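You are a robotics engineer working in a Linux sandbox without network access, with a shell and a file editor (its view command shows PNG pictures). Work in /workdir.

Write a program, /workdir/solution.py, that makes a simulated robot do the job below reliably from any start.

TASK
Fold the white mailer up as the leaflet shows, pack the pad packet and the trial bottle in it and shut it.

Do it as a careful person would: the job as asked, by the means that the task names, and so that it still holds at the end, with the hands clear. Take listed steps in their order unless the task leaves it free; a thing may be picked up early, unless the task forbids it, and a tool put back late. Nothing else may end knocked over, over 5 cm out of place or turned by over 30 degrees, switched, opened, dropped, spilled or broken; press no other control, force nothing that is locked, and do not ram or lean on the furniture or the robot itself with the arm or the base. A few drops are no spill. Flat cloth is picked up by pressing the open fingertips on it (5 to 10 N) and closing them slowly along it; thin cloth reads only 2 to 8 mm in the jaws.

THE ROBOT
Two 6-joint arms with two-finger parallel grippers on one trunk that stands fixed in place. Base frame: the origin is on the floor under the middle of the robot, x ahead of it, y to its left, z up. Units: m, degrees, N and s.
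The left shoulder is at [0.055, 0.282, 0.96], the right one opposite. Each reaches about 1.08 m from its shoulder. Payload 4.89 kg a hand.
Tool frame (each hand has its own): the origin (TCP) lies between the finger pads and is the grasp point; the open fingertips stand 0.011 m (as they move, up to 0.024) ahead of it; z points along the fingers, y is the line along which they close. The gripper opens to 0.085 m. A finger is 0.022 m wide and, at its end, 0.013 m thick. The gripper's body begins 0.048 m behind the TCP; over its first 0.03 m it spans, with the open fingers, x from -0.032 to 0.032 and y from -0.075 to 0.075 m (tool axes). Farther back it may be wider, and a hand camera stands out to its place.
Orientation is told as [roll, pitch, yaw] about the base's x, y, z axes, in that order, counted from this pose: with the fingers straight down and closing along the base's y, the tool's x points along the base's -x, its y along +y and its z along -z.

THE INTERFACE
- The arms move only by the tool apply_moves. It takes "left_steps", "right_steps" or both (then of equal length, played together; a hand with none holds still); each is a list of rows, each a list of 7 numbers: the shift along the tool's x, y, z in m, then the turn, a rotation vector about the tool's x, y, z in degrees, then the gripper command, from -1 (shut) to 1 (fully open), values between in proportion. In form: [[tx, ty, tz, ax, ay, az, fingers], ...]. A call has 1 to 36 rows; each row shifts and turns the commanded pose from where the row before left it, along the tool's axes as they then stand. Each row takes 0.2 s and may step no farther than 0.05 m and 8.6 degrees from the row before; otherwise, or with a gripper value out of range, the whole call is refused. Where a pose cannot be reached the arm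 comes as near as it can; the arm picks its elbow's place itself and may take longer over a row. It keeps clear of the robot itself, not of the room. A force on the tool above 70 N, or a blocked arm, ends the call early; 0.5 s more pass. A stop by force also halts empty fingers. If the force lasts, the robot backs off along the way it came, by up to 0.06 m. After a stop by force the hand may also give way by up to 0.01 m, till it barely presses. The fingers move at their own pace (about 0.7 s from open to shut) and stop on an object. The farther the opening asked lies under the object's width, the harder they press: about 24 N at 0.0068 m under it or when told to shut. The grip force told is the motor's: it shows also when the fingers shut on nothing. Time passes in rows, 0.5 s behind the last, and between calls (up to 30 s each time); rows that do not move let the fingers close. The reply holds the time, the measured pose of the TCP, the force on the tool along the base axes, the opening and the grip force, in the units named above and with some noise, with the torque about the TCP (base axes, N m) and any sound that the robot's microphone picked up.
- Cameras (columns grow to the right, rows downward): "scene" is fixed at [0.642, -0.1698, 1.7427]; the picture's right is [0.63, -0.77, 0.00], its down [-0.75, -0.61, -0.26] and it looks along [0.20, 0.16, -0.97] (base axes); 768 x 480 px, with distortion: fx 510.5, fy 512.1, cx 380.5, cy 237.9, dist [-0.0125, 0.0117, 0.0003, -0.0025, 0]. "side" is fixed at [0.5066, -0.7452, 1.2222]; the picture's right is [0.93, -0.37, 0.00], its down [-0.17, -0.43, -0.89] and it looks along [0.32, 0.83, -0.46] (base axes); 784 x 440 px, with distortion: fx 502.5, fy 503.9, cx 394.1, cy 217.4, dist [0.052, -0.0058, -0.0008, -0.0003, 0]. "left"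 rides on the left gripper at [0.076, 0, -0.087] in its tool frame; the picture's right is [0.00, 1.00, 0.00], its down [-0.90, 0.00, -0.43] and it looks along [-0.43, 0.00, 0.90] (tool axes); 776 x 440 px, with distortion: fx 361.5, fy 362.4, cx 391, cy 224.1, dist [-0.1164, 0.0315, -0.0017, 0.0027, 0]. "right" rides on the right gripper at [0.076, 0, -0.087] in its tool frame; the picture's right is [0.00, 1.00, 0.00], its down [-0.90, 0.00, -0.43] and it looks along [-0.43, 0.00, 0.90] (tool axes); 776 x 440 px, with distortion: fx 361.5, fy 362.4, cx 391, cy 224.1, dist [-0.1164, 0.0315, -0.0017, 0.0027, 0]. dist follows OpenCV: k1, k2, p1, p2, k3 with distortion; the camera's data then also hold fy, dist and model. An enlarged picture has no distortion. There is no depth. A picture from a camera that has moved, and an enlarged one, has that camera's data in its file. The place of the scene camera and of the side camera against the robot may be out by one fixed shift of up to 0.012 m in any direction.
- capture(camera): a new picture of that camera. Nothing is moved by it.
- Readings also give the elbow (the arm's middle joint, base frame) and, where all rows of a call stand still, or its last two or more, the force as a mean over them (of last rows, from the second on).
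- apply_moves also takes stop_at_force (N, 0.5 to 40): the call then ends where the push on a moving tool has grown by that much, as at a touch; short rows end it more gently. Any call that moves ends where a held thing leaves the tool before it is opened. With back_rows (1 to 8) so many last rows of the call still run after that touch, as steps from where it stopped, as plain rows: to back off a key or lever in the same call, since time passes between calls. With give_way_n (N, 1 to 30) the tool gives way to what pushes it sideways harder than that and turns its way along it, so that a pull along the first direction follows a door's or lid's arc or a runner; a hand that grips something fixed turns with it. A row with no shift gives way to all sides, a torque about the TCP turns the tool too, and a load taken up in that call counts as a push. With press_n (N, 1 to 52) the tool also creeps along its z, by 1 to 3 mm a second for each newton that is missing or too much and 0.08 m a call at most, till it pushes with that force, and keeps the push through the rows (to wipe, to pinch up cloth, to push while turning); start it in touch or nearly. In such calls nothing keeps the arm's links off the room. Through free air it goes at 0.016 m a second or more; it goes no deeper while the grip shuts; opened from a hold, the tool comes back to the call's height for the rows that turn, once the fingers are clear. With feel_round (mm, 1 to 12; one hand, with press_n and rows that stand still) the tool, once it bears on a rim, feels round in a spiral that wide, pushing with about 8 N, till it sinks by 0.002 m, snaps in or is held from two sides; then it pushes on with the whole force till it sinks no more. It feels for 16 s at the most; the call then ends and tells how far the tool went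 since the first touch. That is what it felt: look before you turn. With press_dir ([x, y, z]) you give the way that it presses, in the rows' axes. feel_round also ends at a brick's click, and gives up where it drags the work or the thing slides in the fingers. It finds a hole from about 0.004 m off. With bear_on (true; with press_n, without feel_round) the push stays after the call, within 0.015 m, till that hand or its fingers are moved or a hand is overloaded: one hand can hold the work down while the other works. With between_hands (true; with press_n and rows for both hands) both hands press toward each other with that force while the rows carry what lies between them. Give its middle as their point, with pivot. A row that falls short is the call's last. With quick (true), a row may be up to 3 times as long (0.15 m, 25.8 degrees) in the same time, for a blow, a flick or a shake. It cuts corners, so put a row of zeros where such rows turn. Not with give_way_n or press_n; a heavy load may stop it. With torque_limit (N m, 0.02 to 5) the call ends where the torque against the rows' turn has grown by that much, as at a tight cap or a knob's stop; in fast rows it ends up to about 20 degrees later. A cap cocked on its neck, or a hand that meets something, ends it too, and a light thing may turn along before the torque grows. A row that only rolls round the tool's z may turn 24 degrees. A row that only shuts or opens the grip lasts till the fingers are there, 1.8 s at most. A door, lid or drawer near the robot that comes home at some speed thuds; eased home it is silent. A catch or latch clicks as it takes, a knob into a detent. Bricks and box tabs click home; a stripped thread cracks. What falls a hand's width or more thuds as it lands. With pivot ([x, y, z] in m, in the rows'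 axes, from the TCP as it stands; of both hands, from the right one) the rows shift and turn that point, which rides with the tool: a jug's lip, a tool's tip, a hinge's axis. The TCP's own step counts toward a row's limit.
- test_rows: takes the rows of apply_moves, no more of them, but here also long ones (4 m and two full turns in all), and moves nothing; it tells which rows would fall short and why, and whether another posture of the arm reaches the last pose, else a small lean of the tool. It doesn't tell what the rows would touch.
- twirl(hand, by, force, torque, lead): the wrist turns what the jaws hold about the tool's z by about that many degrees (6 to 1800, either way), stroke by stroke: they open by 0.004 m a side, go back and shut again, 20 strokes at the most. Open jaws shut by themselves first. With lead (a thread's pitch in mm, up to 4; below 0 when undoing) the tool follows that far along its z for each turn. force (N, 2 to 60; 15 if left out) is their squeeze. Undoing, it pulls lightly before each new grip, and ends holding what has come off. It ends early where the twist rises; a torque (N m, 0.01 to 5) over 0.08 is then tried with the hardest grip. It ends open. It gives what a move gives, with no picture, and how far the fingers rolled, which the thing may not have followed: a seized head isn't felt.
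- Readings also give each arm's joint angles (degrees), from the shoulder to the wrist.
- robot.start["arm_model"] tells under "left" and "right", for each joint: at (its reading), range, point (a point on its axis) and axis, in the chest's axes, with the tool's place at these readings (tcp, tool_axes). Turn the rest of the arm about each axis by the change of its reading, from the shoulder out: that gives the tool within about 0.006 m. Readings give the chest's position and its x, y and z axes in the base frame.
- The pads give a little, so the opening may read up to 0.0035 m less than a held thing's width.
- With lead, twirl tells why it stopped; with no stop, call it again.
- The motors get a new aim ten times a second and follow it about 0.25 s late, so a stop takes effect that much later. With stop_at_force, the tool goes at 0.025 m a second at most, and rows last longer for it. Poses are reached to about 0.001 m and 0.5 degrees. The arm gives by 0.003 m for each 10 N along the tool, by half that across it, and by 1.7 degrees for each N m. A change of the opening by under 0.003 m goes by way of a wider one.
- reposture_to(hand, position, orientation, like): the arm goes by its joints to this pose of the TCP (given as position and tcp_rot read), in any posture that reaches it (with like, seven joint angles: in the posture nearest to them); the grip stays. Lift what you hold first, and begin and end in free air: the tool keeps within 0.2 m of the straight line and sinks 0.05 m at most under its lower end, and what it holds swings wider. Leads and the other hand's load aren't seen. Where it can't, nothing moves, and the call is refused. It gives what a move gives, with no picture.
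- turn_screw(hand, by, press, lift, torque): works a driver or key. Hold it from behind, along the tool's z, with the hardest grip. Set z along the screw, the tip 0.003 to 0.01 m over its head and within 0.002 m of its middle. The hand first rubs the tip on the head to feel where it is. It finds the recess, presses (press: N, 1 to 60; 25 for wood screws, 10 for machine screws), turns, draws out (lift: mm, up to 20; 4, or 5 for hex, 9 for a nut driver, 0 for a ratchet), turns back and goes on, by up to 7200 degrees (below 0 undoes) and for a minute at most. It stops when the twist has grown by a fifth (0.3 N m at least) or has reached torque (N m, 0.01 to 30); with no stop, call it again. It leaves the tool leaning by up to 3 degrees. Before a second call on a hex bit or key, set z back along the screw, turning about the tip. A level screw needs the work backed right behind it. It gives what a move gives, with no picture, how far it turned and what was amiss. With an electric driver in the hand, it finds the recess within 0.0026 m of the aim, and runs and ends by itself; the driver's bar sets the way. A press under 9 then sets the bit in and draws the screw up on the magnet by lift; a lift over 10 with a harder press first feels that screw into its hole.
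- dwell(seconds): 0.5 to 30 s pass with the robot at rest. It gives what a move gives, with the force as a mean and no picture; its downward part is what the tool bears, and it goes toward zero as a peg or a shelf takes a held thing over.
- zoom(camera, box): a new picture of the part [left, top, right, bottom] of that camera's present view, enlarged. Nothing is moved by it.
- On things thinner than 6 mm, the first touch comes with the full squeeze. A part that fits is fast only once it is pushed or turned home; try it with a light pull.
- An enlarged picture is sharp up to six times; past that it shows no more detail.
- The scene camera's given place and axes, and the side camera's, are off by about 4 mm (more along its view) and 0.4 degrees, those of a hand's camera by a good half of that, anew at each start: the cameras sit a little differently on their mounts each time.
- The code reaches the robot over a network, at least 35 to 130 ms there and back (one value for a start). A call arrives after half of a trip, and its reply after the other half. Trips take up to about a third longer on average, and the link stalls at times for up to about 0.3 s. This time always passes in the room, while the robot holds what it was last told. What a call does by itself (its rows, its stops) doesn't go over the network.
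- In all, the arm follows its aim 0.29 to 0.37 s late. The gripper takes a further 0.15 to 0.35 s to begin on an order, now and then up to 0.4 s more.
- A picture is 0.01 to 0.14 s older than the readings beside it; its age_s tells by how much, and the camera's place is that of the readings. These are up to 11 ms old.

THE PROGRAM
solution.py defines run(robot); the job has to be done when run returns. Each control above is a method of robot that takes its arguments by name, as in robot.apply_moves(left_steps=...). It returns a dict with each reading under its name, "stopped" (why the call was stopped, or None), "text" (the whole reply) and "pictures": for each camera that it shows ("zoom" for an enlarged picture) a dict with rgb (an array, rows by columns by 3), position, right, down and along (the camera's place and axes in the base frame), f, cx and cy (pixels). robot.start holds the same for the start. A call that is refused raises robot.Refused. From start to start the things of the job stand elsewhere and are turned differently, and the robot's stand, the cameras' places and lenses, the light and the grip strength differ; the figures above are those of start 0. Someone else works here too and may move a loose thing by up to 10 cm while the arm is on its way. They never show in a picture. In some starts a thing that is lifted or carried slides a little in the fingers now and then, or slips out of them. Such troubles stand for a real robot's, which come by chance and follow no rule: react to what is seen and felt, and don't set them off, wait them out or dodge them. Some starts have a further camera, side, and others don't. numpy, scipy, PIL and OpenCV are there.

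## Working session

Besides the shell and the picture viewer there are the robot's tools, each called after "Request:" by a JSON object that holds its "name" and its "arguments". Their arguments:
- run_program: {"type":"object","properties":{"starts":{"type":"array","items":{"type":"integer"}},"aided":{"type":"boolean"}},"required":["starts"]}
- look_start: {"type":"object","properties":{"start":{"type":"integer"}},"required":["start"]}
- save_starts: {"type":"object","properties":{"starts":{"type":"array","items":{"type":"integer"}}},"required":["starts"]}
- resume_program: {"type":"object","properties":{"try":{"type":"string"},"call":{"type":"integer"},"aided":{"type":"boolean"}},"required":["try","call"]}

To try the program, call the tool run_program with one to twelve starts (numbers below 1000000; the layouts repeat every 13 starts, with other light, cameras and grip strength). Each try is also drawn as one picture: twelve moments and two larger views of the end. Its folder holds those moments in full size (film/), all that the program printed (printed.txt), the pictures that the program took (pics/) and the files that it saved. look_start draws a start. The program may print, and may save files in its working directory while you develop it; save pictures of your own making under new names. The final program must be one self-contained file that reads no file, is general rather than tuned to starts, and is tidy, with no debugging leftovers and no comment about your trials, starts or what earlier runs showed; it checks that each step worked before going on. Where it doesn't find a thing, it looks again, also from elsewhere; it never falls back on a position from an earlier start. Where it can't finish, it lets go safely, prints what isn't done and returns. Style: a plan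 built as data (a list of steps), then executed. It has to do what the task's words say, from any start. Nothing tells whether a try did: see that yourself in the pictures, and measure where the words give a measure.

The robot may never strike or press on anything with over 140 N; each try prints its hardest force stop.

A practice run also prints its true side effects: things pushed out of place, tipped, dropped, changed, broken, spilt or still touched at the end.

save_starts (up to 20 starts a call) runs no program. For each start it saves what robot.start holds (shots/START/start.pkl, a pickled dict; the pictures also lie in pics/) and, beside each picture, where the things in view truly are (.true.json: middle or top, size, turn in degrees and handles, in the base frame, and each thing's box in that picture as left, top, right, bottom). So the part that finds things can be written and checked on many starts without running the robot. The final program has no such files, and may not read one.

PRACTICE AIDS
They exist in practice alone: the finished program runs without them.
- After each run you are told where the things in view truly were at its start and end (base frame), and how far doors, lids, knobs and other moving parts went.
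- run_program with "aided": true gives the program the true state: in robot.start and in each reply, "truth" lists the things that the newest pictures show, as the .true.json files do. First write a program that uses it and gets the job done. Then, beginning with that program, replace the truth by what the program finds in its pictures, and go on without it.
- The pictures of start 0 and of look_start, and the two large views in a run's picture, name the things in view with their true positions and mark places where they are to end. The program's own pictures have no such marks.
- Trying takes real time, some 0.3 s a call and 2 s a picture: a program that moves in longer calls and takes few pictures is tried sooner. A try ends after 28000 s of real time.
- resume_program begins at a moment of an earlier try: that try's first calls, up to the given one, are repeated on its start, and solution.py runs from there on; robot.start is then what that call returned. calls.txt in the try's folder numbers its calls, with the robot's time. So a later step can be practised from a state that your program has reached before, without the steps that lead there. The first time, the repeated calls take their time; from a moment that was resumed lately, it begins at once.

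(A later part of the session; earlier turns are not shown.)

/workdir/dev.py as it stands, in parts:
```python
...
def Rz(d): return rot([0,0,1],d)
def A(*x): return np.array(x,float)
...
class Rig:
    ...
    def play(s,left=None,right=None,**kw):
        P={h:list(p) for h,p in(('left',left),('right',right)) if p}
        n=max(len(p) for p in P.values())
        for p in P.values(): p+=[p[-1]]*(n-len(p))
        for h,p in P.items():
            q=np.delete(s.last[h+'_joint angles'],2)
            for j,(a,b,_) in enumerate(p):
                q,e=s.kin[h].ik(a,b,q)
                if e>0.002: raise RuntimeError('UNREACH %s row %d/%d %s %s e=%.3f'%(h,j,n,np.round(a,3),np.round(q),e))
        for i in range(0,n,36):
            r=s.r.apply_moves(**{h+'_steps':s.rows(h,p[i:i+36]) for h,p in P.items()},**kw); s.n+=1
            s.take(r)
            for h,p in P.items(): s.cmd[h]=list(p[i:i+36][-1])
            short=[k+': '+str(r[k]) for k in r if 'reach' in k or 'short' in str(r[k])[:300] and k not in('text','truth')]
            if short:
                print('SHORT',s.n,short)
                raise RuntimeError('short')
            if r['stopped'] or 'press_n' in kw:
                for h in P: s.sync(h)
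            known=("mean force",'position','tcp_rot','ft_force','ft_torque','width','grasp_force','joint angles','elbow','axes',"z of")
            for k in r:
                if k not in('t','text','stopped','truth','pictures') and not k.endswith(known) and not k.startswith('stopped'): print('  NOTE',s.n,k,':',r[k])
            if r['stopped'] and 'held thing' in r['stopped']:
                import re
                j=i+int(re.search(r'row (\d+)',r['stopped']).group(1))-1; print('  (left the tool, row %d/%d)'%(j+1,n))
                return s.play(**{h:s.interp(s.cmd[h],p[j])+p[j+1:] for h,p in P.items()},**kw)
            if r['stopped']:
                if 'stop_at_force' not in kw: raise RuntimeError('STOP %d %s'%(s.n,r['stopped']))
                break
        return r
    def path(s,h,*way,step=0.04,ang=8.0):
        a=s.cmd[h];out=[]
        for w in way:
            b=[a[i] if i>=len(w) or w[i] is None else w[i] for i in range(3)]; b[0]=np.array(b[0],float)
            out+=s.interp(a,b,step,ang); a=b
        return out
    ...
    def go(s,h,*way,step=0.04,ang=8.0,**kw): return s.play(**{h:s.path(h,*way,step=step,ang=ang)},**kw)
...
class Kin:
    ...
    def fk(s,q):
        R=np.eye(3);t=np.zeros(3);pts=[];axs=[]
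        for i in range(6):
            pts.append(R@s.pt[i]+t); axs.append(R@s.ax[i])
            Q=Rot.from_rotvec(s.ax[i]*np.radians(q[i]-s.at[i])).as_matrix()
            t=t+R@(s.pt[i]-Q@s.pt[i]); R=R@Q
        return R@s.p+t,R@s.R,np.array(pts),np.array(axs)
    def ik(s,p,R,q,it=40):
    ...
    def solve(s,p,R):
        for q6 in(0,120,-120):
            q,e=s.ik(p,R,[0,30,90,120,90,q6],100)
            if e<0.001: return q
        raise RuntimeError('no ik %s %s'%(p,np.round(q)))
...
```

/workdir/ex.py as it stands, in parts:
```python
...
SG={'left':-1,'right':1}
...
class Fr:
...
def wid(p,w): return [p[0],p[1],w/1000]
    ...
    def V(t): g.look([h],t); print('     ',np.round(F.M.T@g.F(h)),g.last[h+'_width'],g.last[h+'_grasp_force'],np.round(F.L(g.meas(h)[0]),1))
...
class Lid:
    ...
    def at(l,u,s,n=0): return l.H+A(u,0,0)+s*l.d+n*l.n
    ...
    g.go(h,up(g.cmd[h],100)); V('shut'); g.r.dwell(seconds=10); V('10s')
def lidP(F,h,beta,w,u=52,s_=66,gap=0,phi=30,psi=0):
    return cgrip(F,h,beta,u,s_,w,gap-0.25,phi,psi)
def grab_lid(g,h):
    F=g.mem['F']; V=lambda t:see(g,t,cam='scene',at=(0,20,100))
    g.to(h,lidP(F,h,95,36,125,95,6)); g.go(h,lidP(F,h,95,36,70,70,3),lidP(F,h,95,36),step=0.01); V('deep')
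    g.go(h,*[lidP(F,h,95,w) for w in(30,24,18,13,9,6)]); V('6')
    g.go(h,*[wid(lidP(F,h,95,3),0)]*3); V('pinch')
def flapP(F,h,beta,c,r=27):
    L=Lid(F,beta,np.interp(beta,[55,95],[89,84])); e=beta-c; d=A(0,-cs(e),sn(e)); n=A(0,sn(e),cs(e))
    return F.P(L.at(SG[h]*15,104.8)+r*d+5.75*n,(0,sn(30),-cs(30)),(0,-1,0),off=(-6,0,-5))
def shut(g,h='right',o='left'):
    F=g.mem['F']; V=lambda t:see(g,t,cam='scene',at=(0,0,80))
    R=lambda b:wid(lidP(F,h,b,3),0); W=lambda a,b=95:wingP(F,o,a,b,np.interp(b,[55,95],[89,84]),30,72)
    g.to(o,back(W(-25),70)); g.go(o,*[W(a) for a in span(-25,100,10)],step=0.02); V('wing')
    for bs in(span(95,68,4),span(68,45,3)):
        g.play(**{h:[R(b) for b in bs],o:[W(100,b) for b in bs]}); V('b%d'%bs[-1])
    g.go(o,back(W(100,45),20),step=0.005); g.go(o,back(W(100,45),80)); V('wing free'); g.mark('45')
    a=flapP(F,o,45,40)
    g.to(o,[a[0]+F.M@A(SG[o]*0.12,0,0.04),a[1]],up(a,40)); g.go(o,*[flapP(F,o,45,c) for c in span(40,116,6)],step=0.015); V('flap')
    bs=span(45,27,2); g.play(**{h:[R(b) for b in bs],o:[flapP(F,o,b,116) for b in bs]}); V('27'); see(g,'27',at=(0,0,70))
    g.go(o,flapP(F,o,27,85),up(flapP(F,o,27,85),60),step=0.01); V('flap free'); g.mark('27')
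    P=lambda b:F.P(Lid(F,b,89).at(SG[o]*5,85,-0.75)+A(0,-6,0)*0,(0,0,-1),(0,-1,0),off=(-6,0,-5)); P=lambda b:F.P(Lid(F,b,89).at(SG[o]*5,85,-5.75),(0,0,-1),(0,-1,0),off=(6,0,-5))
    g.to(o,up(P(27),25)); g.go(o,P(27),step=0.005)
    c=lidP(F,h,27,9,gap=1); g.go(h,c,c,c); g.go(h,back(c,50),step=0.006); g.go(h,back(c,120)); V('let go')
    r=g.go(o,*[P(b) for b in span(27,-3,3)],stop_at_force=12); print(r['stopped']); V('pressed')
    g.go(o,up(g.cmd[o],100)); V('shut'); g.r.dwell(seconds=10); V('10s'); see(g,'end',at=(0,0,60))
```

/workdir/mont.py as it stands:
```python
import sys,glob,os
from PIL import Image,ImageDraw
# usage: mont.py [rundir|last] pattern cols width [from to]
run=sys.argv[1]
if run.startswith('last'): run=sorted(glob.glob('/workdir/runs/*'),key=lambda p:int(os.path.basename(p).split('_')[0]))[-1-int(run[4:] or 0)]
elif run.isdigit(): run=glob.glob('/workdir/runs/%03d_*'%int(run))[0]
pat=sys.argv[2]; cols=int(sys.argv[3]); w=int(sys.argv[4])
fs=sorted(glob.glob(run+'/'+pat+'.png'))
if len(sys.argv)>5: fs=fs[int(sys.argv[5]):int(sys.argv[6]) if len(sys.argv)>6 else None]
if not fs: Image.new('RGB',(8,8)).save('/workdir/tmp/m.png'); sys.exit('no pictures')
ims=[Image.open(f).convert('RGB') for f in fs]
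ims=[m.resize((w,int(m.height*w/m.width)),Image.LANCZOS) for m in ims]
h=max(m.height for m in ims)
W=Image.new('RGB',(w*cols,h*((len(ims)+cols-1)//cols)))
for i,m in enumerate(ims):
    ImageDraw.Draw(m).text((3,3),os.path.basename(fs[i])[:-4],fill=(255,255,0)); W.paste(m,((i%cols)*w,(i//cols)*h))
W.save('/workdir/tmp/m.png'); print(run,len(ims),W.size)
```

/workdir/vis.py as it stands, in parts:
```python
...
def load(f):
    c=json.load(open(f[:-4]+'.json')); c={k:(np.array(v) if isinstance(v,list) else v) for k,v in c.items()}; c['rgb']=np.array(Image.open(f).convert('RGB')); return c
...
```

Request:
{"name": "resume_program", "arguments": {"try": "035_start4", "call": 144, "aided": true}}

```text
start 4: the program crashed; ended at 363 s after 40 calls; force stops 0; side effects: mailer lid is still touched; mailer flap is still touched; mailer right dust is still touched; picture: runs/038_start4/film.png
truly, at the start (base frame, m): white mailer middle [0.749, 0.106, 0.741], turned -92.0 degrees; pad packet middle [0.916, 0.352, 0.749], turned -1.0 degrees; white mailer inside top [0.753, 0.106, 0.742], turned -92.0 degrees; trial bottle middle [0.661, -0.228, 0.75], turned -73.0 degrees; white mailer right front ear middle [0.662, 0.002, 0.741], turned to -0.0 degrees (shut 90.0, open 0.0); white mailer right inner wall middle [0.743, -0.08, 0.741], turned to 0.0 degrees (shut 90.0, open 0.0); white mailer right wall top middle [0.744, -0.046, 0.741], turned to 0.0 degrees (shut 90.0, open 0.0); white mailer right outer wall middle [0.745, -0.012, 0.741], turned to -0.0 degrees (shut 90.0, open 0.0); white mailer front wall middle [0.664, 0.109, 0.741], turned to 0.0 degrees (shut 90.0, open 0.0); white mailer right back ear middle [0.829, -0.003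, 0.741], turned to 0.0 degrees (shut 90.0, open 0.0)
truly, at the end (base frame, m): white mailer middle [0.724, 0.118, 0.746], turned -93.0 degrees; pad packet middle [0.727, 0.155, 0.756], turned -3.0 degrees; white mailer inside top [0.728, 0.118, 0.747], turned -93.0 degrees; trial bottle middle [0.724, 0.081, 0.757], turned -2.0 degrees; white mailer tuck flap middle [0.674, 0.12, 0.836], turned to 100.8 degrees (shut 90.0, open 0.0); white mailer right lid wing middle [0.724, 0.064, 0.837], turned to 172.0 degrees (shut 90.0, open 0.0); white mailer right wall top middle [0.714, 0.035, 0.809], turned to 88.7 degrees (shut 90.0, open 0.0); white mailer front wall middle [0.667, 0.121, 0.772], turned to 89.1 degrees (shut 90.0, open 0.0); white mailer right inner wall middle [0.717, 0.037, 0.778], turned to 90.6 degrees (shut 90.0, open 0.0); white mailer right outer wall middle [0.717, 0.032, 0.778], turned to 89.6 degrees (shut 90.0, open 0.0); white mailer right front ear middle [0.687, 0.036, 0.774], turned to 89.5 degrees (shut 90.0, open 0.0); white mailer lid middle [0.729, 0.118, 0.839], turned to 59.9 degrees (shut 90.0, open 0.0); white mailer right back ear middle [0.749, 0.033, 0.78], turned to 89.5 degrees (shut 90.0, open 0.0); white mailer left lid wing middle [0.721, 0.196, 0.818], turned to 88.4 degrees (shut 90.0, open 0.0); white mailer left wall top middle [0.722, 0.202, 0.81], turned to 86.9 degrees (shut 90.0, open 0.0); white mailer left front ear middle [0.695, 0.203, 0.774], turned to 89.5 degrees (shut 90.0, open 0.0)
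truly, parts that move: white mailer right front ear turns from 90 (shut) to 0 (open) degrees: -0 at the start, -0 to 89.5 on the way, 89.5 at the end; white mailer right inner wall turns from 90 (shut) to 0 (open) degrees: 0 at the start, 0 to 91 on the way, 90.6 at the end; white mailer right wall top turns from 90 (shut) to 0 (open) degrees: 0 at the start, 0 to 89.2 on the way, 88.7 at the end; white mailer right outer wall turns from 90 (shut) to 0 (open) degrees: -0 at the start, -0 to 89.6 on the way, 89.6 at the end; white mailer front wall turns from 90 (shut) to 0 (open) degrees: 0 at the start, 0 to 89.6 on the way, 89.1 at the end; white mailer right back ear turns from 90 (shut) to 0 (open) degrees: 0 at the start, 0 to 89.5 on the way, 89.5 at the end; white mailer left lid wing turns from 90 (shut) to 0 (open) degrees: 1.1 at the start, 1 to 108.9 on the way, 88.4 at the end; white mailer left wall top turns from 90 (shut) to 0 (open) degrees: 87.6 at the start, 86.9 to 87.8 on the way, 86.9 at the end
 #142 [0.712, 0.115, 0.741] -88.0 0 Llidwg=1
hold z#147 [0.712, 0.117, 0.741] -88.0 0 Bw=84 Fw=90 Llidwg=1 lid=1
      F [-2 -1  0] [0 0 0] w 0.0069 0.0522
wing z#150 [0.712, 0.118, 0.742] -88.0 1 Fw=90 Llidwg=1 lid=4 Rlidwg=111
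      F [-2 -1  0] [ 2  0 -1] w 0.0069 0.0
deep z#154 [0.712, 0.118, 0.741] -88.0 0 Fw=90 Llidwg=1 lid=1 Rlidwg=128
      F [-1  1  0] [1 0 0] w 0.0069 0.0362
6 z#156 [0.712, 0.118, 0.741] -88.0 0 Bw=84 Fw=90 Llidwg=1 Rlidwg=172
      F [-2 -1 -1] [1 0 0] w 0.0069 0.0055
pinch z#158 [0.712, 0.118, 0.741] -88.0 0 Bw=84 Fw=90 Llidwg=1 Rlidwg=172
      F [-2  0  0] [2 0 2] w 0.0069 0.0055
MARK grabbed t=322.8
flap z#164 [0.711, 0.118, 0.742] -87.0 1 Bw=84 Llidwg=1 lid=1 Rlidwg=172 tuck=110
      F [0 1 2] [ 0 -1  0] w 0.0 0.0055
MARK flap t=333.9
wing z#169 [0.712, 0.118, 0.741] -88.0 0 Llidwg=105 Rlidwg=172 tuck=56
      F [-2  0  1] [3 0 0] w 0.0 0.0055
b68 z#171 [0.713, 0.119, 0.741] -90.0 0 Llidwg=104 lid=25 Rlidwg=172 tuck=56
      F [-1 -1 -1] [1 1 3] w 0.0 0.0055
b45 z#173 [0.713, 0.12, 0.741] -91.0 0 Llidwg=109 lid=47 Rlidwg=172 tuck=56
      F [-1  0  0] [1 0 0] w 0.0 0.0055
wing free z#176 [0.713, 0.12, 0.741] -91.0 0 Llidwg=88 lid=47 Rlidwg=172 tuck=56
      F [0 0 1] [ 1 -1  0] w 0.0 0.0055
MARK 45 t=351.0
flap z#180 [0.714, 0.12, 0.741] -92.0 0 Fw=89 Llidwg=88 lid=47 Rlidwg=172 tuck=106
      F [ 0 -2  1] [ 0  2 -1] w 0.0 0.0055
  NOTE 181 the right forearm leant on something, up to 82 N : 
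  NOTE 181 hardest press of base, trunk or arm so far : 81 N
  NOTE 181 stops so far : 1
Traceback (most recent call last):
  File "solution.py", line 7, in run
    shut(g)
    ~~~~^^^
  File "/workdir/ex.py", line 202, in shut
    bs=span(45,27,2); g.play(**{h:[R(b) for b in bs],o:[flapP(F,o,b,116) for b in bs]}); V('27'); see(g,'27',at=(0,0,70))
                      ~~~~~~^^^^^^^^^^^^^^^^^^^^^^^^^^^^^^^^^^^^^^^^^^^^^^^^^^^^^^^^^^^
  File "/workdir/dev.py", line 89, in play
    if 'stop_at_force' not in kw: raise RuntimeError('STOP %d %s'%(s.n,r['stopped']))
                                  ^^^^^^^^^^^^^^^^^^^^^^^^^^^^^^^^^^^^^^^^^^^^^^^^^^^
RuntimeError: STOP 181 stopped in row 10 (right hand): the arm was blocked (forearm on something outside); the commanded pose is now the measured one
```

View /workdir/runs/038_start4/film.png

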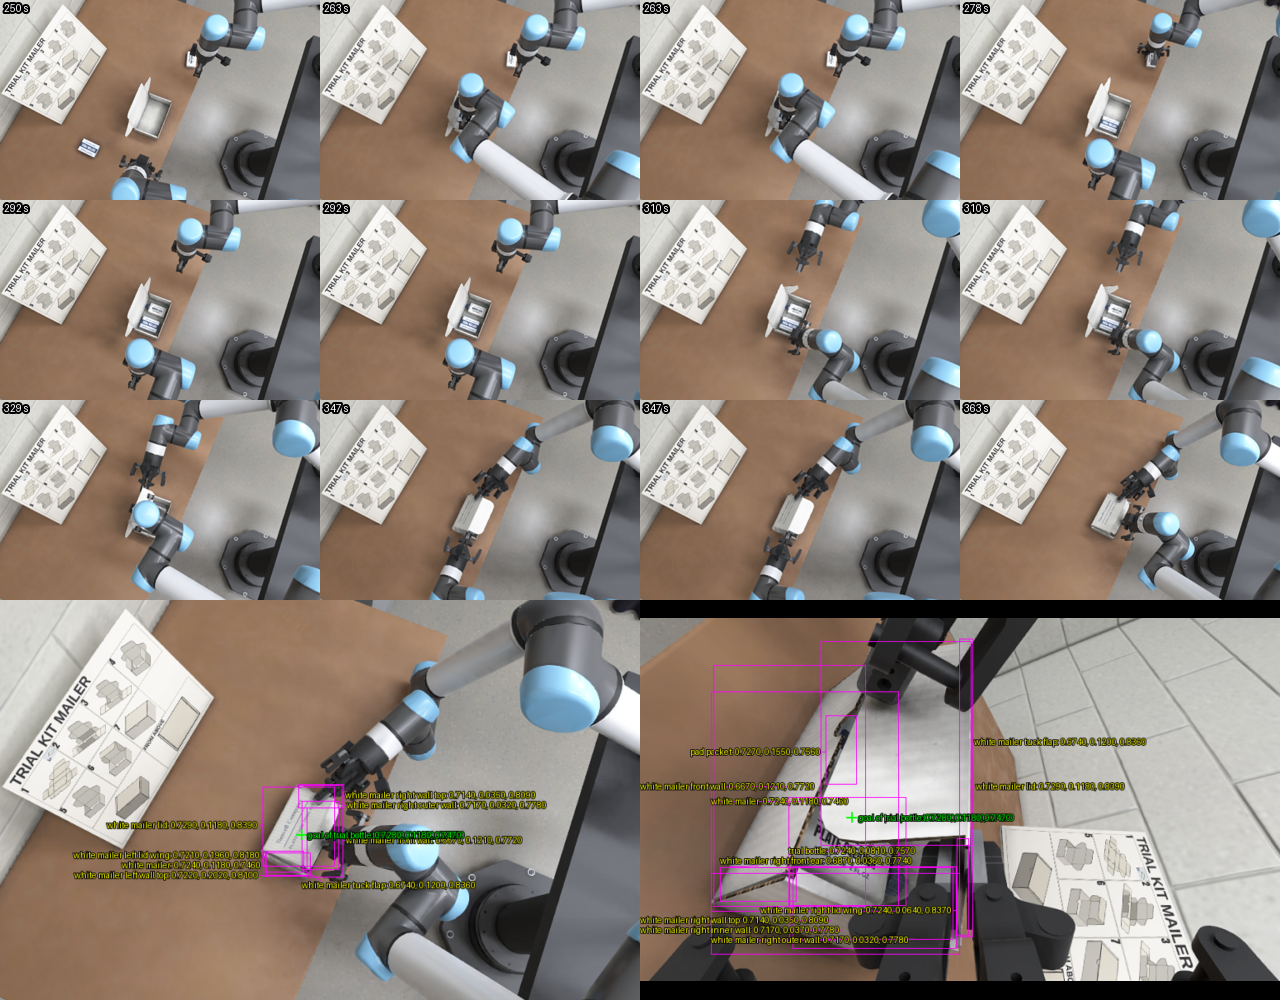

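```bash
cd /workdir
python3 mont.py last 'pics/*zoom*' 3 600 2 11; cat lsim.py | head -80
```

```text
/workdir/runs/038_start4 9 (1800, 1125)
"""Rough local model of the cell (own measurements), for planning only."""
import sys, pickle, numpy as np, mujoco, cv2
from scipy.spatial.transform import Rotation as Rot
from dev import *
T=0.0015
def arcp(cx,cy,r,a0,a1,n=5): return [(cx+r*np.cos(a),cy+r*np.sin(a)) for a in np.radians(np.linspace(a0,a1,n))]
def mir(p,su=1,sv=1): return [(su*a,sv*b) for a,b in p]
def rectp(a,b,c,d): return [(a,c),(b,c),(b,d),(a,d)]
EAR=[(83.4,55),(129,55),(132.6,59),(132.6,100),(108,113.7),(83.4,115.5)]
WING=[(77.5,120),(88,121.5),(98,126),(108,133),(121,147),(133.3,163),(133.3,197.5),(77.5,217)]
TUCK=[(-73.3,222.2),(73.3,222.2)]+arcp(51.3,258.5,22,0,90)+arcp(-51.3,258.5,22,90,180)
P={'base':(None,None,None,rectp(-85.5,85.5,-53.5,53.5),0),
 'front wall':('base',(0,-53.5),(-1,0),rectp(-83.4,83.4,-117.2,-53.5),167),
 'back wall':('base',(0,53.5),(1,0),rectp(-83.4,83.4,53.5,117.4),167),
 'lid':('back wall',(0,117.4),(1,0),rectp(-77.5,77.5,117.4,222.2),155),
 'tuck flap':('lid',(0,222.2),(1,0),TUCK,147)}
for n,s in(('left',-1),('right',1)):
    P[n+' front ear']=('front wall',(s*83.4,-85),(0,-s),mir(EAR,s,-1),60)
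    P[n+' back ear']=('back wall',(s*83.4,85),(0,-s),mir(EAR,s,1),60)
    P[n+' lid wing']=('lid',(s*77.5,170),(0,-s),mir(WING,s),97)
    P[n+' outer wall']=('base',(s*85.5,0),(0,-s),mir(rectp(85.5,149.9,-54.3,54.3),s),107)
    P[n+' wall top']=(n+' outer wall',(s*149.9,0),(0,-s),mir(rectp(149.9,154.8,-52,52),s),107)
    P[n+' inner wall']=(n+' wall top',(s*154.8,0),(0,-s),mir([(154.8,-51.5),(216.7,-48.2),(216.7,48.2),(154.8,51.5)],s),103)
def f(v): return ' '.join('%.6g'%x for x in np.ravel(v))
def build(edge):
    meshes=[]
    def mesh(n,V): meshes.append(f'<mesh name="{n}" vertex="{f(V)}"/>'); return n
    def body(n):
        par,piv,ax,poly,L=P[n]; poly=np.array(poly)/1000
        V=[(a,b,z) for a,b in poly for z in(-T/2,T/2)]
        area=cv2.contourArea(poly.astype(np.float32))
        g=f'<geom name="{n}" type="mesh" mesh="{mesh(n,V)}" mass="{area*0.4}" rgba="1 1 1 1" contype="1" conaffinity="7"/>'
        j='<freejoint name="box"/>' if par is None else f'<joint name="{n}" pos="{piv[0]/1000} {piv[1]/1000} 0" axis="{ax[0]} {ax[1]} 0" stiffness="{0.42*L/1000}" damping="{0.012*L/1000}" frictionloss="{0.055*L/1000}" armature="2e-6" range="-90 178" solreffriction="0.004 1" solimpfriction="0.999 0.9999 0.001"/>'
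        return f'<body name="{n}">{j}{g}'+''.join(body(c) for c in P if P[c][0]==n)+'</body>'
    pad=[(x,y,z) for x,z in arcp(.006,.0395,.005,0,90)+arcp(-.006,.0395,.005,90,180)+[(.011,.007),(-.011,.007)] for y in(-.0075,-.001)]
    mesh('pad',pad)
    mesh('palm',[(a*x,b*y,z) for x,y,z in((.02,.014,-.051),(.03,.043,-.086),(.03,.036,-.1)) for a in(-1,1) for b in(-1,1)])
    def hand(h):
        c=f'contype="{2 if h=="left" else 4}" conaffinity="{4 if h=="left" else 2}" rgba="{"0.3 0.3 0.8 1" if h=="left" else "0.8 0.3 0.3 1"}" mass="0.01"'
        s=f'<body name="{h}" gravcomp="1"><freejoint name="{h}"/><inertial pos="0 0 0" mass="2" diaginertia="0.02 0.02 0.02"/>'
        s+=f'<geom name="{h}:palm" type="mesh" mesh="palm" {c}/><geom name="{h}:body" type="cylinder" size="0.039 0.05" pos="0 0 -0.147" {c}/>'
        s+=f'<geom name="{h}:cam" type="box" size="0.013 0.015 0.014" pos="0.082 0 -0.1" euler="0 -25 0" {c}/><geom name="{h}:camarm" type="capsule" size="0.006" fromto="0.07 0 -0.107 0.036 0 -0.125" {c}/><geom name="{h}:ebox" type="box" size="0.012 0.015 0.022" pos="-0.044 0 -0.106" {c}/>'
        for k,e in(('a',0),('b',180)):
            s+=f'''<body euler="0 0 {e}" gravcomp="1"><geom name="{h}:coupler{k}" type="box" size="0.0135 0.007 0.03" pos="0 0.0665 -0.066" euler="-6 0 0" {c}/><geom name="{h}:driver{k}" type="box" size="0.006 0.02 0.009" pos="0 0.05 -0.087" {c}/>
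            <body pos="0 0.0132 -0.0775" gravcomp="1"><joint name="{h}{k}1" axis="1 0 0" armature="0.002" damping="0.1"/><geom name="{h}:link{k}" type="box" size="0.019 0.006 0.031" pos="0 0.0185 0.022" euler="-40.06 0 0" {c}/>
            <body pos="0 0.037 0.044" gravcomp="1"><joint name="{h}{k}2" axis="1 0 0" armature="0.002" damping="0.02"/>
            <geom name="{h}:pad{k}" type="mesh" mesh="pad" condim="4" friction="0.65 0.008 0" {c}/><geom name="{h}:back{k}" type="box" size="0.008 0.0033 0.02" pos="0 0.0022 0.0185" {c}/><geom name="{h}:knob{k}" type="capsule" size="0.0065" fromto="0 0.002 -0.002 0 0.0175 -0.0065" {c}/></body></body></body>'''
        return s+'</body>'
    eq=''.join(f'<joint joint1="{h}a1" joint2="{h}b1" solimp="0.999 0.9999 0.001"/>'+''.join(f'<joint joint1="{h}{k}2" joint2="{h}{k}1" polycoef="0 -1 0 0 0" solimp="0.999 0.9999 0.001"/>' for k in'ab') for h in('left','right'))
    ex=''.join(f'<exclude body1="{a}" body2="{b}"/>' for n in('left','right') for a,b in((n+' outer wall','front wall'),(n+' outer wall','back wall'),(n+' wall top','front wall'),(n+' wall top','back wall')))
    arms=''.join(f'<body name="{h}arm{i}" mocap="true"><geom name="{h}:arm{i}" type="capsule" size="{r} {l}" contype="0" conaffinity="0" group="3" rgba="0.5 0.7 0.8 1"/></body>' for h in('left','right') for i,(r,l) in enumerate(((.06,.2125),(.045,.196),(.048,.064),(.048,.05),(.046,.02))))
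    b=body('base'); hs=hand('left')+hand('right')
    items=''.join(f'<body name="{n}" pos="{edge+0.2} {y} 0.751"><freejoint name="{n}"/><geom name="{n}" type="box" size="{f(sz)}" mass="{m}" rgba="0.9 0.8 0.3 1" contype="1" conaffinity="7"/></body>' for n,y,sz,m in(('pad packet',.42,(.04,.0275,.0095),.015),('trial bottle',-.42,(.0475,.023,.01),.07)))
    return f'''<mujoco><option timestep="0.001" integrator="implicitfast" cone="elliptic" impratio="10"/><default><geom friction="0.6" solref="0.003 1" solimp="0.98 0.999 0.0005"/></default>
    <asset>{''.join(meshes)}</asset><worldbody><geom name="table" type="box" size="0.35 0.6 0.0125" pos="{edge+0.35} 0 0.7275" rgba="0.6 0.4 0.25 1" contype="1" conaffinity="7"/>
    <geom name="leaflet" type="box" size="0.002 0.22 0.16" pos="{edge+0.54} 0 0.885" euler="0 25 0" contype="0" conaffinity="0"/>
    {b}{items}{hs}{arms}</worldbody><equality>{eq}</equality><contact>{ex}</contact>
    <actuator>{''.join(f'<position joint="{h}a1" kp="40" forcerange="-2.7 2.7"/>' for h in('left','right'))}</actuator></mujoco>'''
def wq(w): return np.arctan2(.037,.044)-np.arcsin((0.037-(0.0854-w)/2)/0.05749)
class Refused(Exception): pass
class Sim:
    Refused=Refused; local=True
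    def __init__(s,edge=0.62,pose=(0.71,0,90),angles={}):
        s.edge=edge; s.m=m=mujoco.MjModel.from_xml_string(build(edge)); s.d=d=mujoco.MjData(m)
        st=pickle.load(open('/workdir/shots/0/start.pkl','rb')); s.kin={h:Kin(st,h) for h in('left','right')}; s.q={h:s.kin[h].at.copy() for h in s.kin}
        d.joint('box').qpos[:]=[pose[0],pose[1],0.74+T/2,np.cos(np.radians(pose[2]/2)),0,0,np.sin(np.radians(pose[2]/2))]
        s.J=[n for n in P if n!='base']; s.qa=np.array([m.joint(n).qposadr[0] for n in s.J])
        for n,a in angles.items():
            for j in s.J:
                if j.endswith(n): d.joint(j).qpos[0]=m.qpos_spring[m.joint(j).qposadr[0]]=np.radians(a)
        s.cmd={}; s.aim={}; s.w={}; s.wc={}; s.F={}; s.locked=set()
        for h in s.kin:
            p,R=s.kin[h].p.copy(),s.kin[h].R.copy(); s.cmd[h]=[p,R]; s.w[h]=s.wc[h]=0.085; s.F[h]=np.zeros(3)
            d.joint(h).qpos[:]=[*p,*Rot.from_matrix(R).as_quat(scalar_first=True)]; s.aim[h]=[p.copy(),d.joint(h).qpos[3:].copy()]
        mujoco.mj_forward(m,d); s.log={}; s.ims=[]; s.n=0; s.clear={}; s.quiet=False
        s.start=dict(s.reply(),arm_model=st['arm_model']); s.start['chest position']=st['chest position']
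    def state(s): return pickle.dumps({k:v for k,v in s.__dict__.items() if k not in('ims',)})
    def restore(s,b): s.__dict__.update(pickle.loads(b))
    def step(s,tg,dur,stop=None):
        m,d=s.m,s.d; n=int(round(dur/0.01)); a={h:(s.aim[h][0].copy(),s.aim[h][1].copy()) for h in tg}; v=np.zeros(3); F6=np.zeros(6)
```

View /workdir/tmp/m.png

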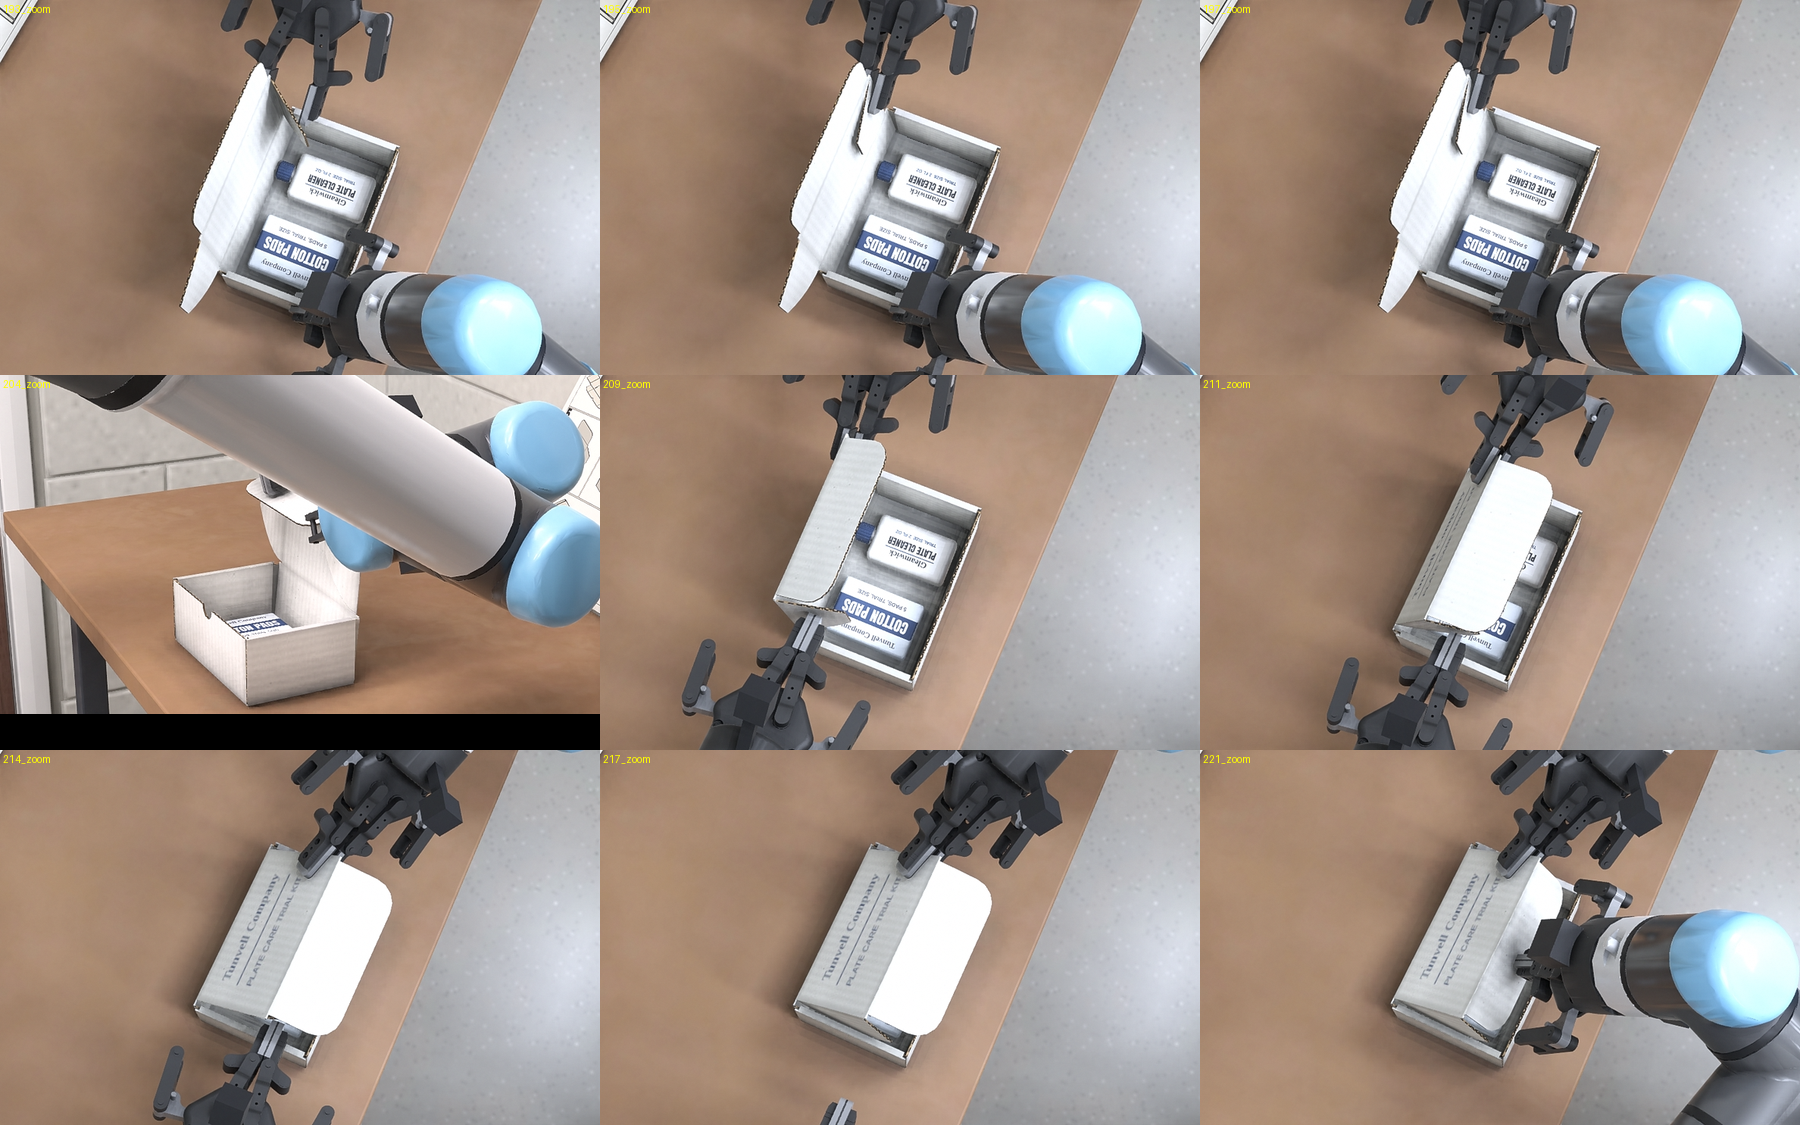

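```bash
cd /workdir && cat > tmp/clr.py <<'E'
import sys; sys.path.insert(0,'/workdir')
from ex import *
st=pickle.load(open('/workdir/shots/0/start.pkl','rb')); K={h:Kin(st,h) for h in SG}
np.set_printoptions(precision=3,linewidth=200)
for h in SG: print(K[h].pt,K[h].ax,K[h].at,K[h].rng)
def info(h,p,q=None):
    k=K[h]; q=k.solve(p[0],p[1]) if q is None else k.ik(p[0],p[1],q)[0]; P,R,pts,ax=k.fk(q); return q,pts,ax
F=Fr(A(0.712,0.118,0.74),Rz(-88)); q=None
for b in(95,80,68,55,45,35,30,27):
    q,pts,ax=info('right',lidP(F,'right',b,3),q); print(b,np.round(q),pts[3:].ravel())
for x in(0.66,0.72,0.83):
  for phi,s_ in((30,66),(40,55),(50,45)):
    F=Fr(A(x,0,0.74),Rz(-90)); q=None
    for b in(95,80,68,55,45,35,30,27):
        q,pts,ax=info('right',lidP(F,'right',b,3,54,s_,0,phi),q)
    print(x,phi,b,np.round(q),pts[3:].ravel())
E
python3 tmp/clr.py
```

```text
[[0.06  0.42  0.96 ]
 [0.054 0.282 0.96 ]
 [0.145 0.41  1.376]
 [0.506 0.396 1.223]
 [0.501 0.269 1.223]
 [0.601 0.265 1.123]] [[ 0.     0.    -1.   ]
 [ 0.039  0.999  0.   ]
 [ 0.039  0.999  0.   ]
 [-0.039 -0.999  0.   ]
 [ 0.999 -0.039  0.   ]
 [-0.     0.     1.   ]] [  2.23  11.64 101.32 112.98  89.98   2.25] [[-170.  170.]
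 [ -95.  112.]
 [   2.  164.]
 [ -66.  273.]
 [-170.  170.]
 [-175.  175.]]
[[ 0.06  -0.42   0.96 ]
 [ 0.061 -0.282  0.96 ]
 [ 0.09  -0.413  1.384]
 [ 0.449 -0.417  1.226]
 [ 0.45  -0.29   1.226]
 [ 0.55  -0.291  1.126]] [[ 0.    0.    1.  ]
 [ 0.01  1.    0.  ]
 [ 0.01  1.    0.  ]
 [-0.01 -1.    0.  ]
 [-1.    0.01  0.  ]
 [ 0.    0.   -1.  ]] [ -0.56   4.09 109.73 113.82  90.    -0.56] [[-170.  170.]
 [ -95.  112.]
 [   2.  164.]
 [ -66.  273.]
 [-170.  170.]
 [-175.  175.]]
95 [  9.  54.  69. 132.  30. 105.] [ 0.722 -0.303  0.989  0.701 -0.178  0.989  0.791 -0.075  0.953]
80 [ 10.  52.  80. 154.  32. 105.] [ 0.676 -0.305  0.962  0.654 -0.18   0.962  0.75  -0.077  0.951]
68 [ 10.  52.  86. 172.  34. 104.] [ 0.645 -0.305  0.933  0.621 -0.18   0.933  0.719 -0.078  0.943]
55 [ 11.  53.  91. 190.  36. 103.] [ 0.617 -0.305  0.896  0.593 -0.18   0.896  0.687 -0.079  0.926]
45 [ 11.  56.  93. 203.  37. 101.] [ 0.603 -0.304  0.864  0.578 -0.179  0.864  0.667 -0.08   0.91 ]
35 [ 12.  59.  93. 215.  38.  99.] [ 0.594 -0.302  0.83   0.568 -0.178  0.83   0.651 -0.08   0.89 ]
30 [ 12.  61.  93. 221.  39.  98.] [ 0.591 -0.301  0.812  0.565 -0.177  0.812  0.644 -0.081  0.879]
27 [ 12.  63.  92. 224.  39.  97.] [ 0.59  -0.301  0.801  0.564 -0.176  0.801  0.64  -0.081  0.872]
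0.66 30 27 [  0.  57. 112. 232.  30.  90.] [ 0.492 -0.412  0.805  0.492 -0.285  0.805  0.581 -0.198  0.872]
0.66 40 27 [  4.  55. 114. 234.  43.  92.] [ 0.478 -0.387  0.816  0.47  -0.261  0.816  0.57  -0.181  0.877]
0.66 50 27 [  8.  54. 116. 235.  57.  94.] [ 0.469 -0.357  0.826  0.451 -0.231  0.826  0.561 -0.161  0.882]
0.72 30 27 [  0.  59. 102. 224.  30.  90.] [ 0.552 -0.412  0.805  0.552 -0.285  0.805  0.641 -0.198  0.872]
0.72 40 27 [  3.  57. 105. 227.  43.  92.] [ 0.537 -0.387  0.816  0.53  -0.26   0.816  0.63  -0.181  0.877]
0.72 50 27 [  7.  56. 107. 228.  56.  94.] [ 0.526 -0.356  0.826  0.511 -0.23   0.826  0.621 -0.161  0.882]
0.83 30 27 [  0.  66.  81. 210.  30.  90.] [ 0.662 -0.412  0.805  0.662 -0.285  0.805  0.751 -0.198  0.872]
0.83 40 27 [  3.  63.  85. 213.  42.  92.] [ 0.645 -0.387  0.817  0.639 -0.26   0.817  0.74  -0.181  0.877]
0.83 50 27 [  6.  62.  87. 214.  55.  93.] [ 0.633 -0.356  0.826  0.62  -0.229  0.826  0.731 -0.161  0.882]
```

```bash
cd /workdir && python3 - <<'E'
s=open('dev.py').read()
s=s.replace("""                if e>0.002: raise""","""                pts=s.kin[h].fk(q)[2][3:]; c=np.hypot(np.maximum(0,s.mem.get('edge',0.591)-pts[:,0]),np.maximum(0,pts[:,2]-0.74)).min()
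                if c<0.09: raise RuntimeError('WRIST LOW %s row %d c=%.3f'%(h,j,c))
                if e>0.002: raise""")
open('dev.py','w').write(s)
s=open('ex.py').read()
s=s.replace("def lidP(F,h,beta,w,u=52,s_=66,gap=0,phi=30,psi=0):","def lidP(F,h,beta,w,u=56,s_=55,gap=0,phi=35,psi=7):")
s=s.replace("lidP(F,h,95,36,125,95,6)); g.go(h,lidP(F,h,95,36,70,70,3)","lidP(F,h,95,36,125,90,6)); g.go(h,lidP(F,h,95,36,70,62,3)")
s=s.replace("(30,24,18,13,9,6)]); V('6')","(30,24,18,13,9,6)])").replace("wid(lidP(F,h,95,3),0)","wid(lidP(F,h,95,5.5),0)").replace("wid(lidP(F,h,b,3),0)","wid(lidP(F,h,b,5.5),0)")
s=s.replace("L.at(SG[h]*15,104.8)+r*d","L.at(SG[h]*5,104.8)+r*d").replace("116","120").replace("lidP(F,h,27,9,gap=1)","lidP(F,h,27,11,gap=1.5)")
open('ex.py','w').write(s)
E
cat >> tmp/clr.py <<'E'
print()
for x in(0.68,0.72,0.79):
    F=Fr(A(x,0,0.74),Rz(-90)); q=None
    for b in(95,80,68,55,45,35,30,27):
        q,pts,ax=info('right',lidP(F,'right',b,5.5),q)
    print(x,b,np.round(q),pts[3:].ravel())
E
python3 tmp/clr.py | tail -3
```

```text
0.68 27 [  1.  53. 111. 218.  37.  79.] [ 0.506 -0.401  0.84   0.502 -0.275  0.84   0.607 -0.192  0.886]
0.72 27 [  1.  55. 105. 213.  37.  79.] [ 0.545 -0.401  0.84   0.542 -0.274  0.84   0.647 -0.192  0.886]
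0.79 27 [  1.  59.  92. 205.  37.  79.] [ 0.615 -0.401  0.84   0.612 -0.274  0.84   0.717 -0.192  0.886]
```

Request:
{"name": "resume_program", "arguments": {"try": "035_start4", "call": 144, "aided": true}}

```text
start 4: the program ran to its end; ended at 392 s after 57 calls; force stops 0; side effects: none; picture: runs/039_start4/film.png
truly, at the start (base frame, m): white mailer middle [0.749, 0.106, 0.741], turned -92.0 degrees; pad packet middle [0.916, 0.352, 0.749], turned -1.0 degrees; white mailer inside top [0.753, 0.106, 0.742], turned -92.0 degrees; trial bottle middle [0.661, -0.228, 0.75], turned -73.0 degrees; white mailer right front ear middle [0.662, 0.002, 0.741], turned to -0.0 degrees (shut 90.0, open 0.0); white mailer right inner wall middle [0.743, -0.08, 0.741], turned to 0.0 degrees (shut 90.0, open 0.0); white mailer right wall top middle [0.744, -0.046, 0.741], turned to 0.0 degrees (shut 90.0, open 0.0); white mailer right outer wall middle [0.745, -0.012, 0.741], turned to -0.0 degrees (shut 90.0, open 0.0); white mailer front wall middle [0.664, 0.109, 0.741], turned to 0.0 degrees (shut 90.0, open 0.0); white mailer right back ear middle [0.829, -0.003, 0.741], turned to 0.0 degrees (shut 90.0, open 0.0)
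truly, at the end (base frame, m): white mailer middle [0.706, 0.12, 0.741], turned -86.0 degrees; pad packet middle [0.707, 0.157, 0.751], turned 4.0 degrees; white mailer inside top [0.71, 0.12, 0.742], turned -86.0 degrees; trial bottle middle [0.713, 0.083, 0.752], turned 3.0 degrees; white mailer lid middle [0.714, 0.12, 0.804], turned to 96.5 degrees (shut 90.0, open 0.0); white mailer right wall top middle [0.712, 0.036, 0.805], turned to 88.7 degrees (shut 90.0, open 0.0); white mailer right front ear middle [0.682, 0.034, 0.772], turned to 89.5 degrees (shut 90.0, open 0.0); white mailer left wall top middle [0.7, 0.203, 0.805], turned to 86.9 degrees (shut 90.0, open 0.0); white mailer right outer wall middle [0.713, 0.034, 0.773], turned to 89.6 degrees (shut 90.0, open 0.0); white mailer tuck flap middle [0.658, 0.116, 0.774], turned to 82.5 degrees (shut 90.0, open 0.0); white mailer front wall middle [0.652, 0.116, 0.773], turned to 88.9 degrees (shut 90.0, open 0.0); white mailer right lid wing middle [0.718, 0.048, 0.781], turned to 103.2 degrees (shut 90.0, open 0.0); white mailer left lid wing middle [0.708, 0.198, 0.78], turned to 89.1 degrees (shut 90.0, open 0.0); white mailer right back ear middle [0.745, 0.039, 0.774], turned to 89.4 degrees (shut 90.0, open 0.0); white mailer back wall middle [0.763, 0.124, 0.773], turned to 84.3 degrees (shut 90.0, open 0.0); white mailer left inner wall middle [0.701, 0.2, 0.774], turned to 92.5 degrees (shut 90.0, open 0.0)
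truly, parts that move: white mailer right front ear turns from 90 (shut) to 0 (open) degrees: -0 at the start, -0 to 89.5 on the way, 89.5 at the end; white mailer right inner wall turns from 90 (shut) to 0 (open) degrees: 0 at the start, 0 to 91 on the way, 90.6 at the end; white mailer right wall top turns from 90 (shut) to 0 (open) degrees: 0 at the start, 0 to 89.2 on the way, 88.7 at the end; white mailer right outer wall turns from 90 (shut) to 0 (open) degrees: -0 at the start, -0 to 89.6 on the way, 89.6 at the end; white mailer front wall turns from 90 (shut) to 0 (open) degrees: 0 at the start, 0 to 89.6 on the way, 88.9 at the end; white mailer right back ear turns from 90 (shut) to 0 (open) degrees: 0 at the start, 0 to 89.4 on the way, 89.4 at the end; white mailer left lid wing turns from 90 (shut) to 0 (open) degrees: 1.1 at the start, 1 to 113.4 on the way, 89.1 at the end; white mailer right lid wing turns from 90 (shut) to 0 (open) degrees: 0.2 at the start, 0.2 to 172 on the way, 103.2 at the end
 #142 [0.712, 0.115, 0.741] -88.0 0 Llidwg=1 lid=1
hold z#147 [0.711, 0.117, 0.741] -88.0 0 Bw=84 Fw=90 Llidwg=1 lid=1
      F [0 0 0] [0 0 0] w 0.0067 0.0522
wing z#150 [0.712, 0.118, 0.742] -88.0 1 Fw=90 Llidwg=1 lid=4 Rlidwg=112
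      F [-2  1  0] [2 1 0] w 0.0067 0.0004
deep z#154 [0.712, 0.118, 0.741] -88.0 0 Fw=90 Llidwg=1 lid=2 Rlidwg=120
      F [-2  0  0] [1 0 0] w 0.0067 0.036
pinch z#157 [0.712, 0.118, 0.741] -87.0 0 Fw=89 Llidwg=1 lid=2 Rlidwg=172
      F [-1  1  0] [0 0 2] w 0.0067 0.0047
MARK grabbed t=323.6
flap z#163 [0.708, 0.113, 0.741] -83.0 0 Bw=84 Llidwg=1 lid=2 Rlidwg=172 tuck=112
      F [0 1 3] [1 0 1] w 0.0 0.0047
MARK flap t=334.9
wing z#168 [0.705, 0.109, 0.741] -81.0 0 Llidwg=96 Rlidwg=172 tuck=58
      F [-6 -1  0] [ 7 -1  0] w 0.0 0.0047
b68 z#170 [0.705, 0.113, 0.741] -83.0 0 Llidwg=108 lid=26 Rlidwg=172 tuck=58
      F [-4  0  1] [5 0 0] w 0.0 0.0047
b45 z#172 [0.703, 0.118, 0.741] -84.0 0 Llidwg=113 lid=49 Rlidwg=172 tuck=58
      F [-2  0  1] [2 0 0] w 0.0 0.0047
wing free z#175 [0.703, 0.118, 0.741] -84.0 0 Bw=84 Llidwg=88 lid=49 Rlidwg=172 tuck=58
      F [-1  0  0] [ 2 -1  2] w 0.0 0.0047
MARK 45 t=352.1
flap z#179 [0.705, 0.119, 0.741] -85.0 0 Bw=84 Fw=89 Llidwg=88 lid=50 Rlidwg=172 tuck=126
      F [-1 -3  2] [ 1  2 -1] w 0.0 0.0047
27 z#181 [0.71, 0.12, 0.741] -86.0 0 Fw=89 Llidwg=88 lid=69 Rlidwg=172 tuck=118
      F [ 0 -2  0] [1 1 1] w 0.0 0.0047
27 z#182 [0.71, 0.12, 0.741] -86.0 0 Fw=89 Llidwg=88 lid=69 Rlidwg=172 tuck=118
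      F [ 0 -2  0] [1 1 1] w 0.0 0.0047
flap free z#184 [0.709, 0.12, 0.741] -86.0 0 Bw=84 Fw=89 Llidwg=88 lid=69 Rlidwg=172 tuck=98
      F [0 0 0] [1 0 1] w 0.0 0.0047
MARK 27 t=368.2
let go z#191 [0.709, 0.119, 0.741] -86.0 0 Bw=84 Fw=89 Llidwg=88 lid=69 Rlidwg=103 tuck=98
      F [-1  0  1] [ 0 -1  0] w 0.0 0.0114
None
pressed z#193 [0.706, 0.12, 0.741] -86.0 0 Bw=84 Fw=89 Llidwg=89 lid=96 Rlidwg=103 tuck=82
      F [1 0 1] [0 0 0] w 0.0 0.0114
shut z#195 [0.706, 0.12, 0.741] -86.0 0 Bw=84 Fw=89 Llidwg=89 lid=96 Rlidwg=103 tuck=82
      F [0 0 0] [0 1 1] w 0.0 0.0114
10s z#196 [0.706, 0.12, 0.741] -86.0 0 Bw=84 Fw=89 Llidwg=89 lid=96 Rlidwg=103 tuck=82
      F [0 0 0] [0 1 1] w 0.0 0.0114
end z#197 [0.706, 0.12, 0.741] -86.0 0 Bw=84 Fw=89 Llidwg=89 lid=96 Rlidwg=103 tuck=82
      F [0 0 0] [0 1 1] w 0.0 0.0114
```

```bash
cd /workdir
python3 mont.py last 'pics/*zoom*' 3 600 8 17
```

```text
/workdir/runs/039_start4 9 (1800, 1125)
```

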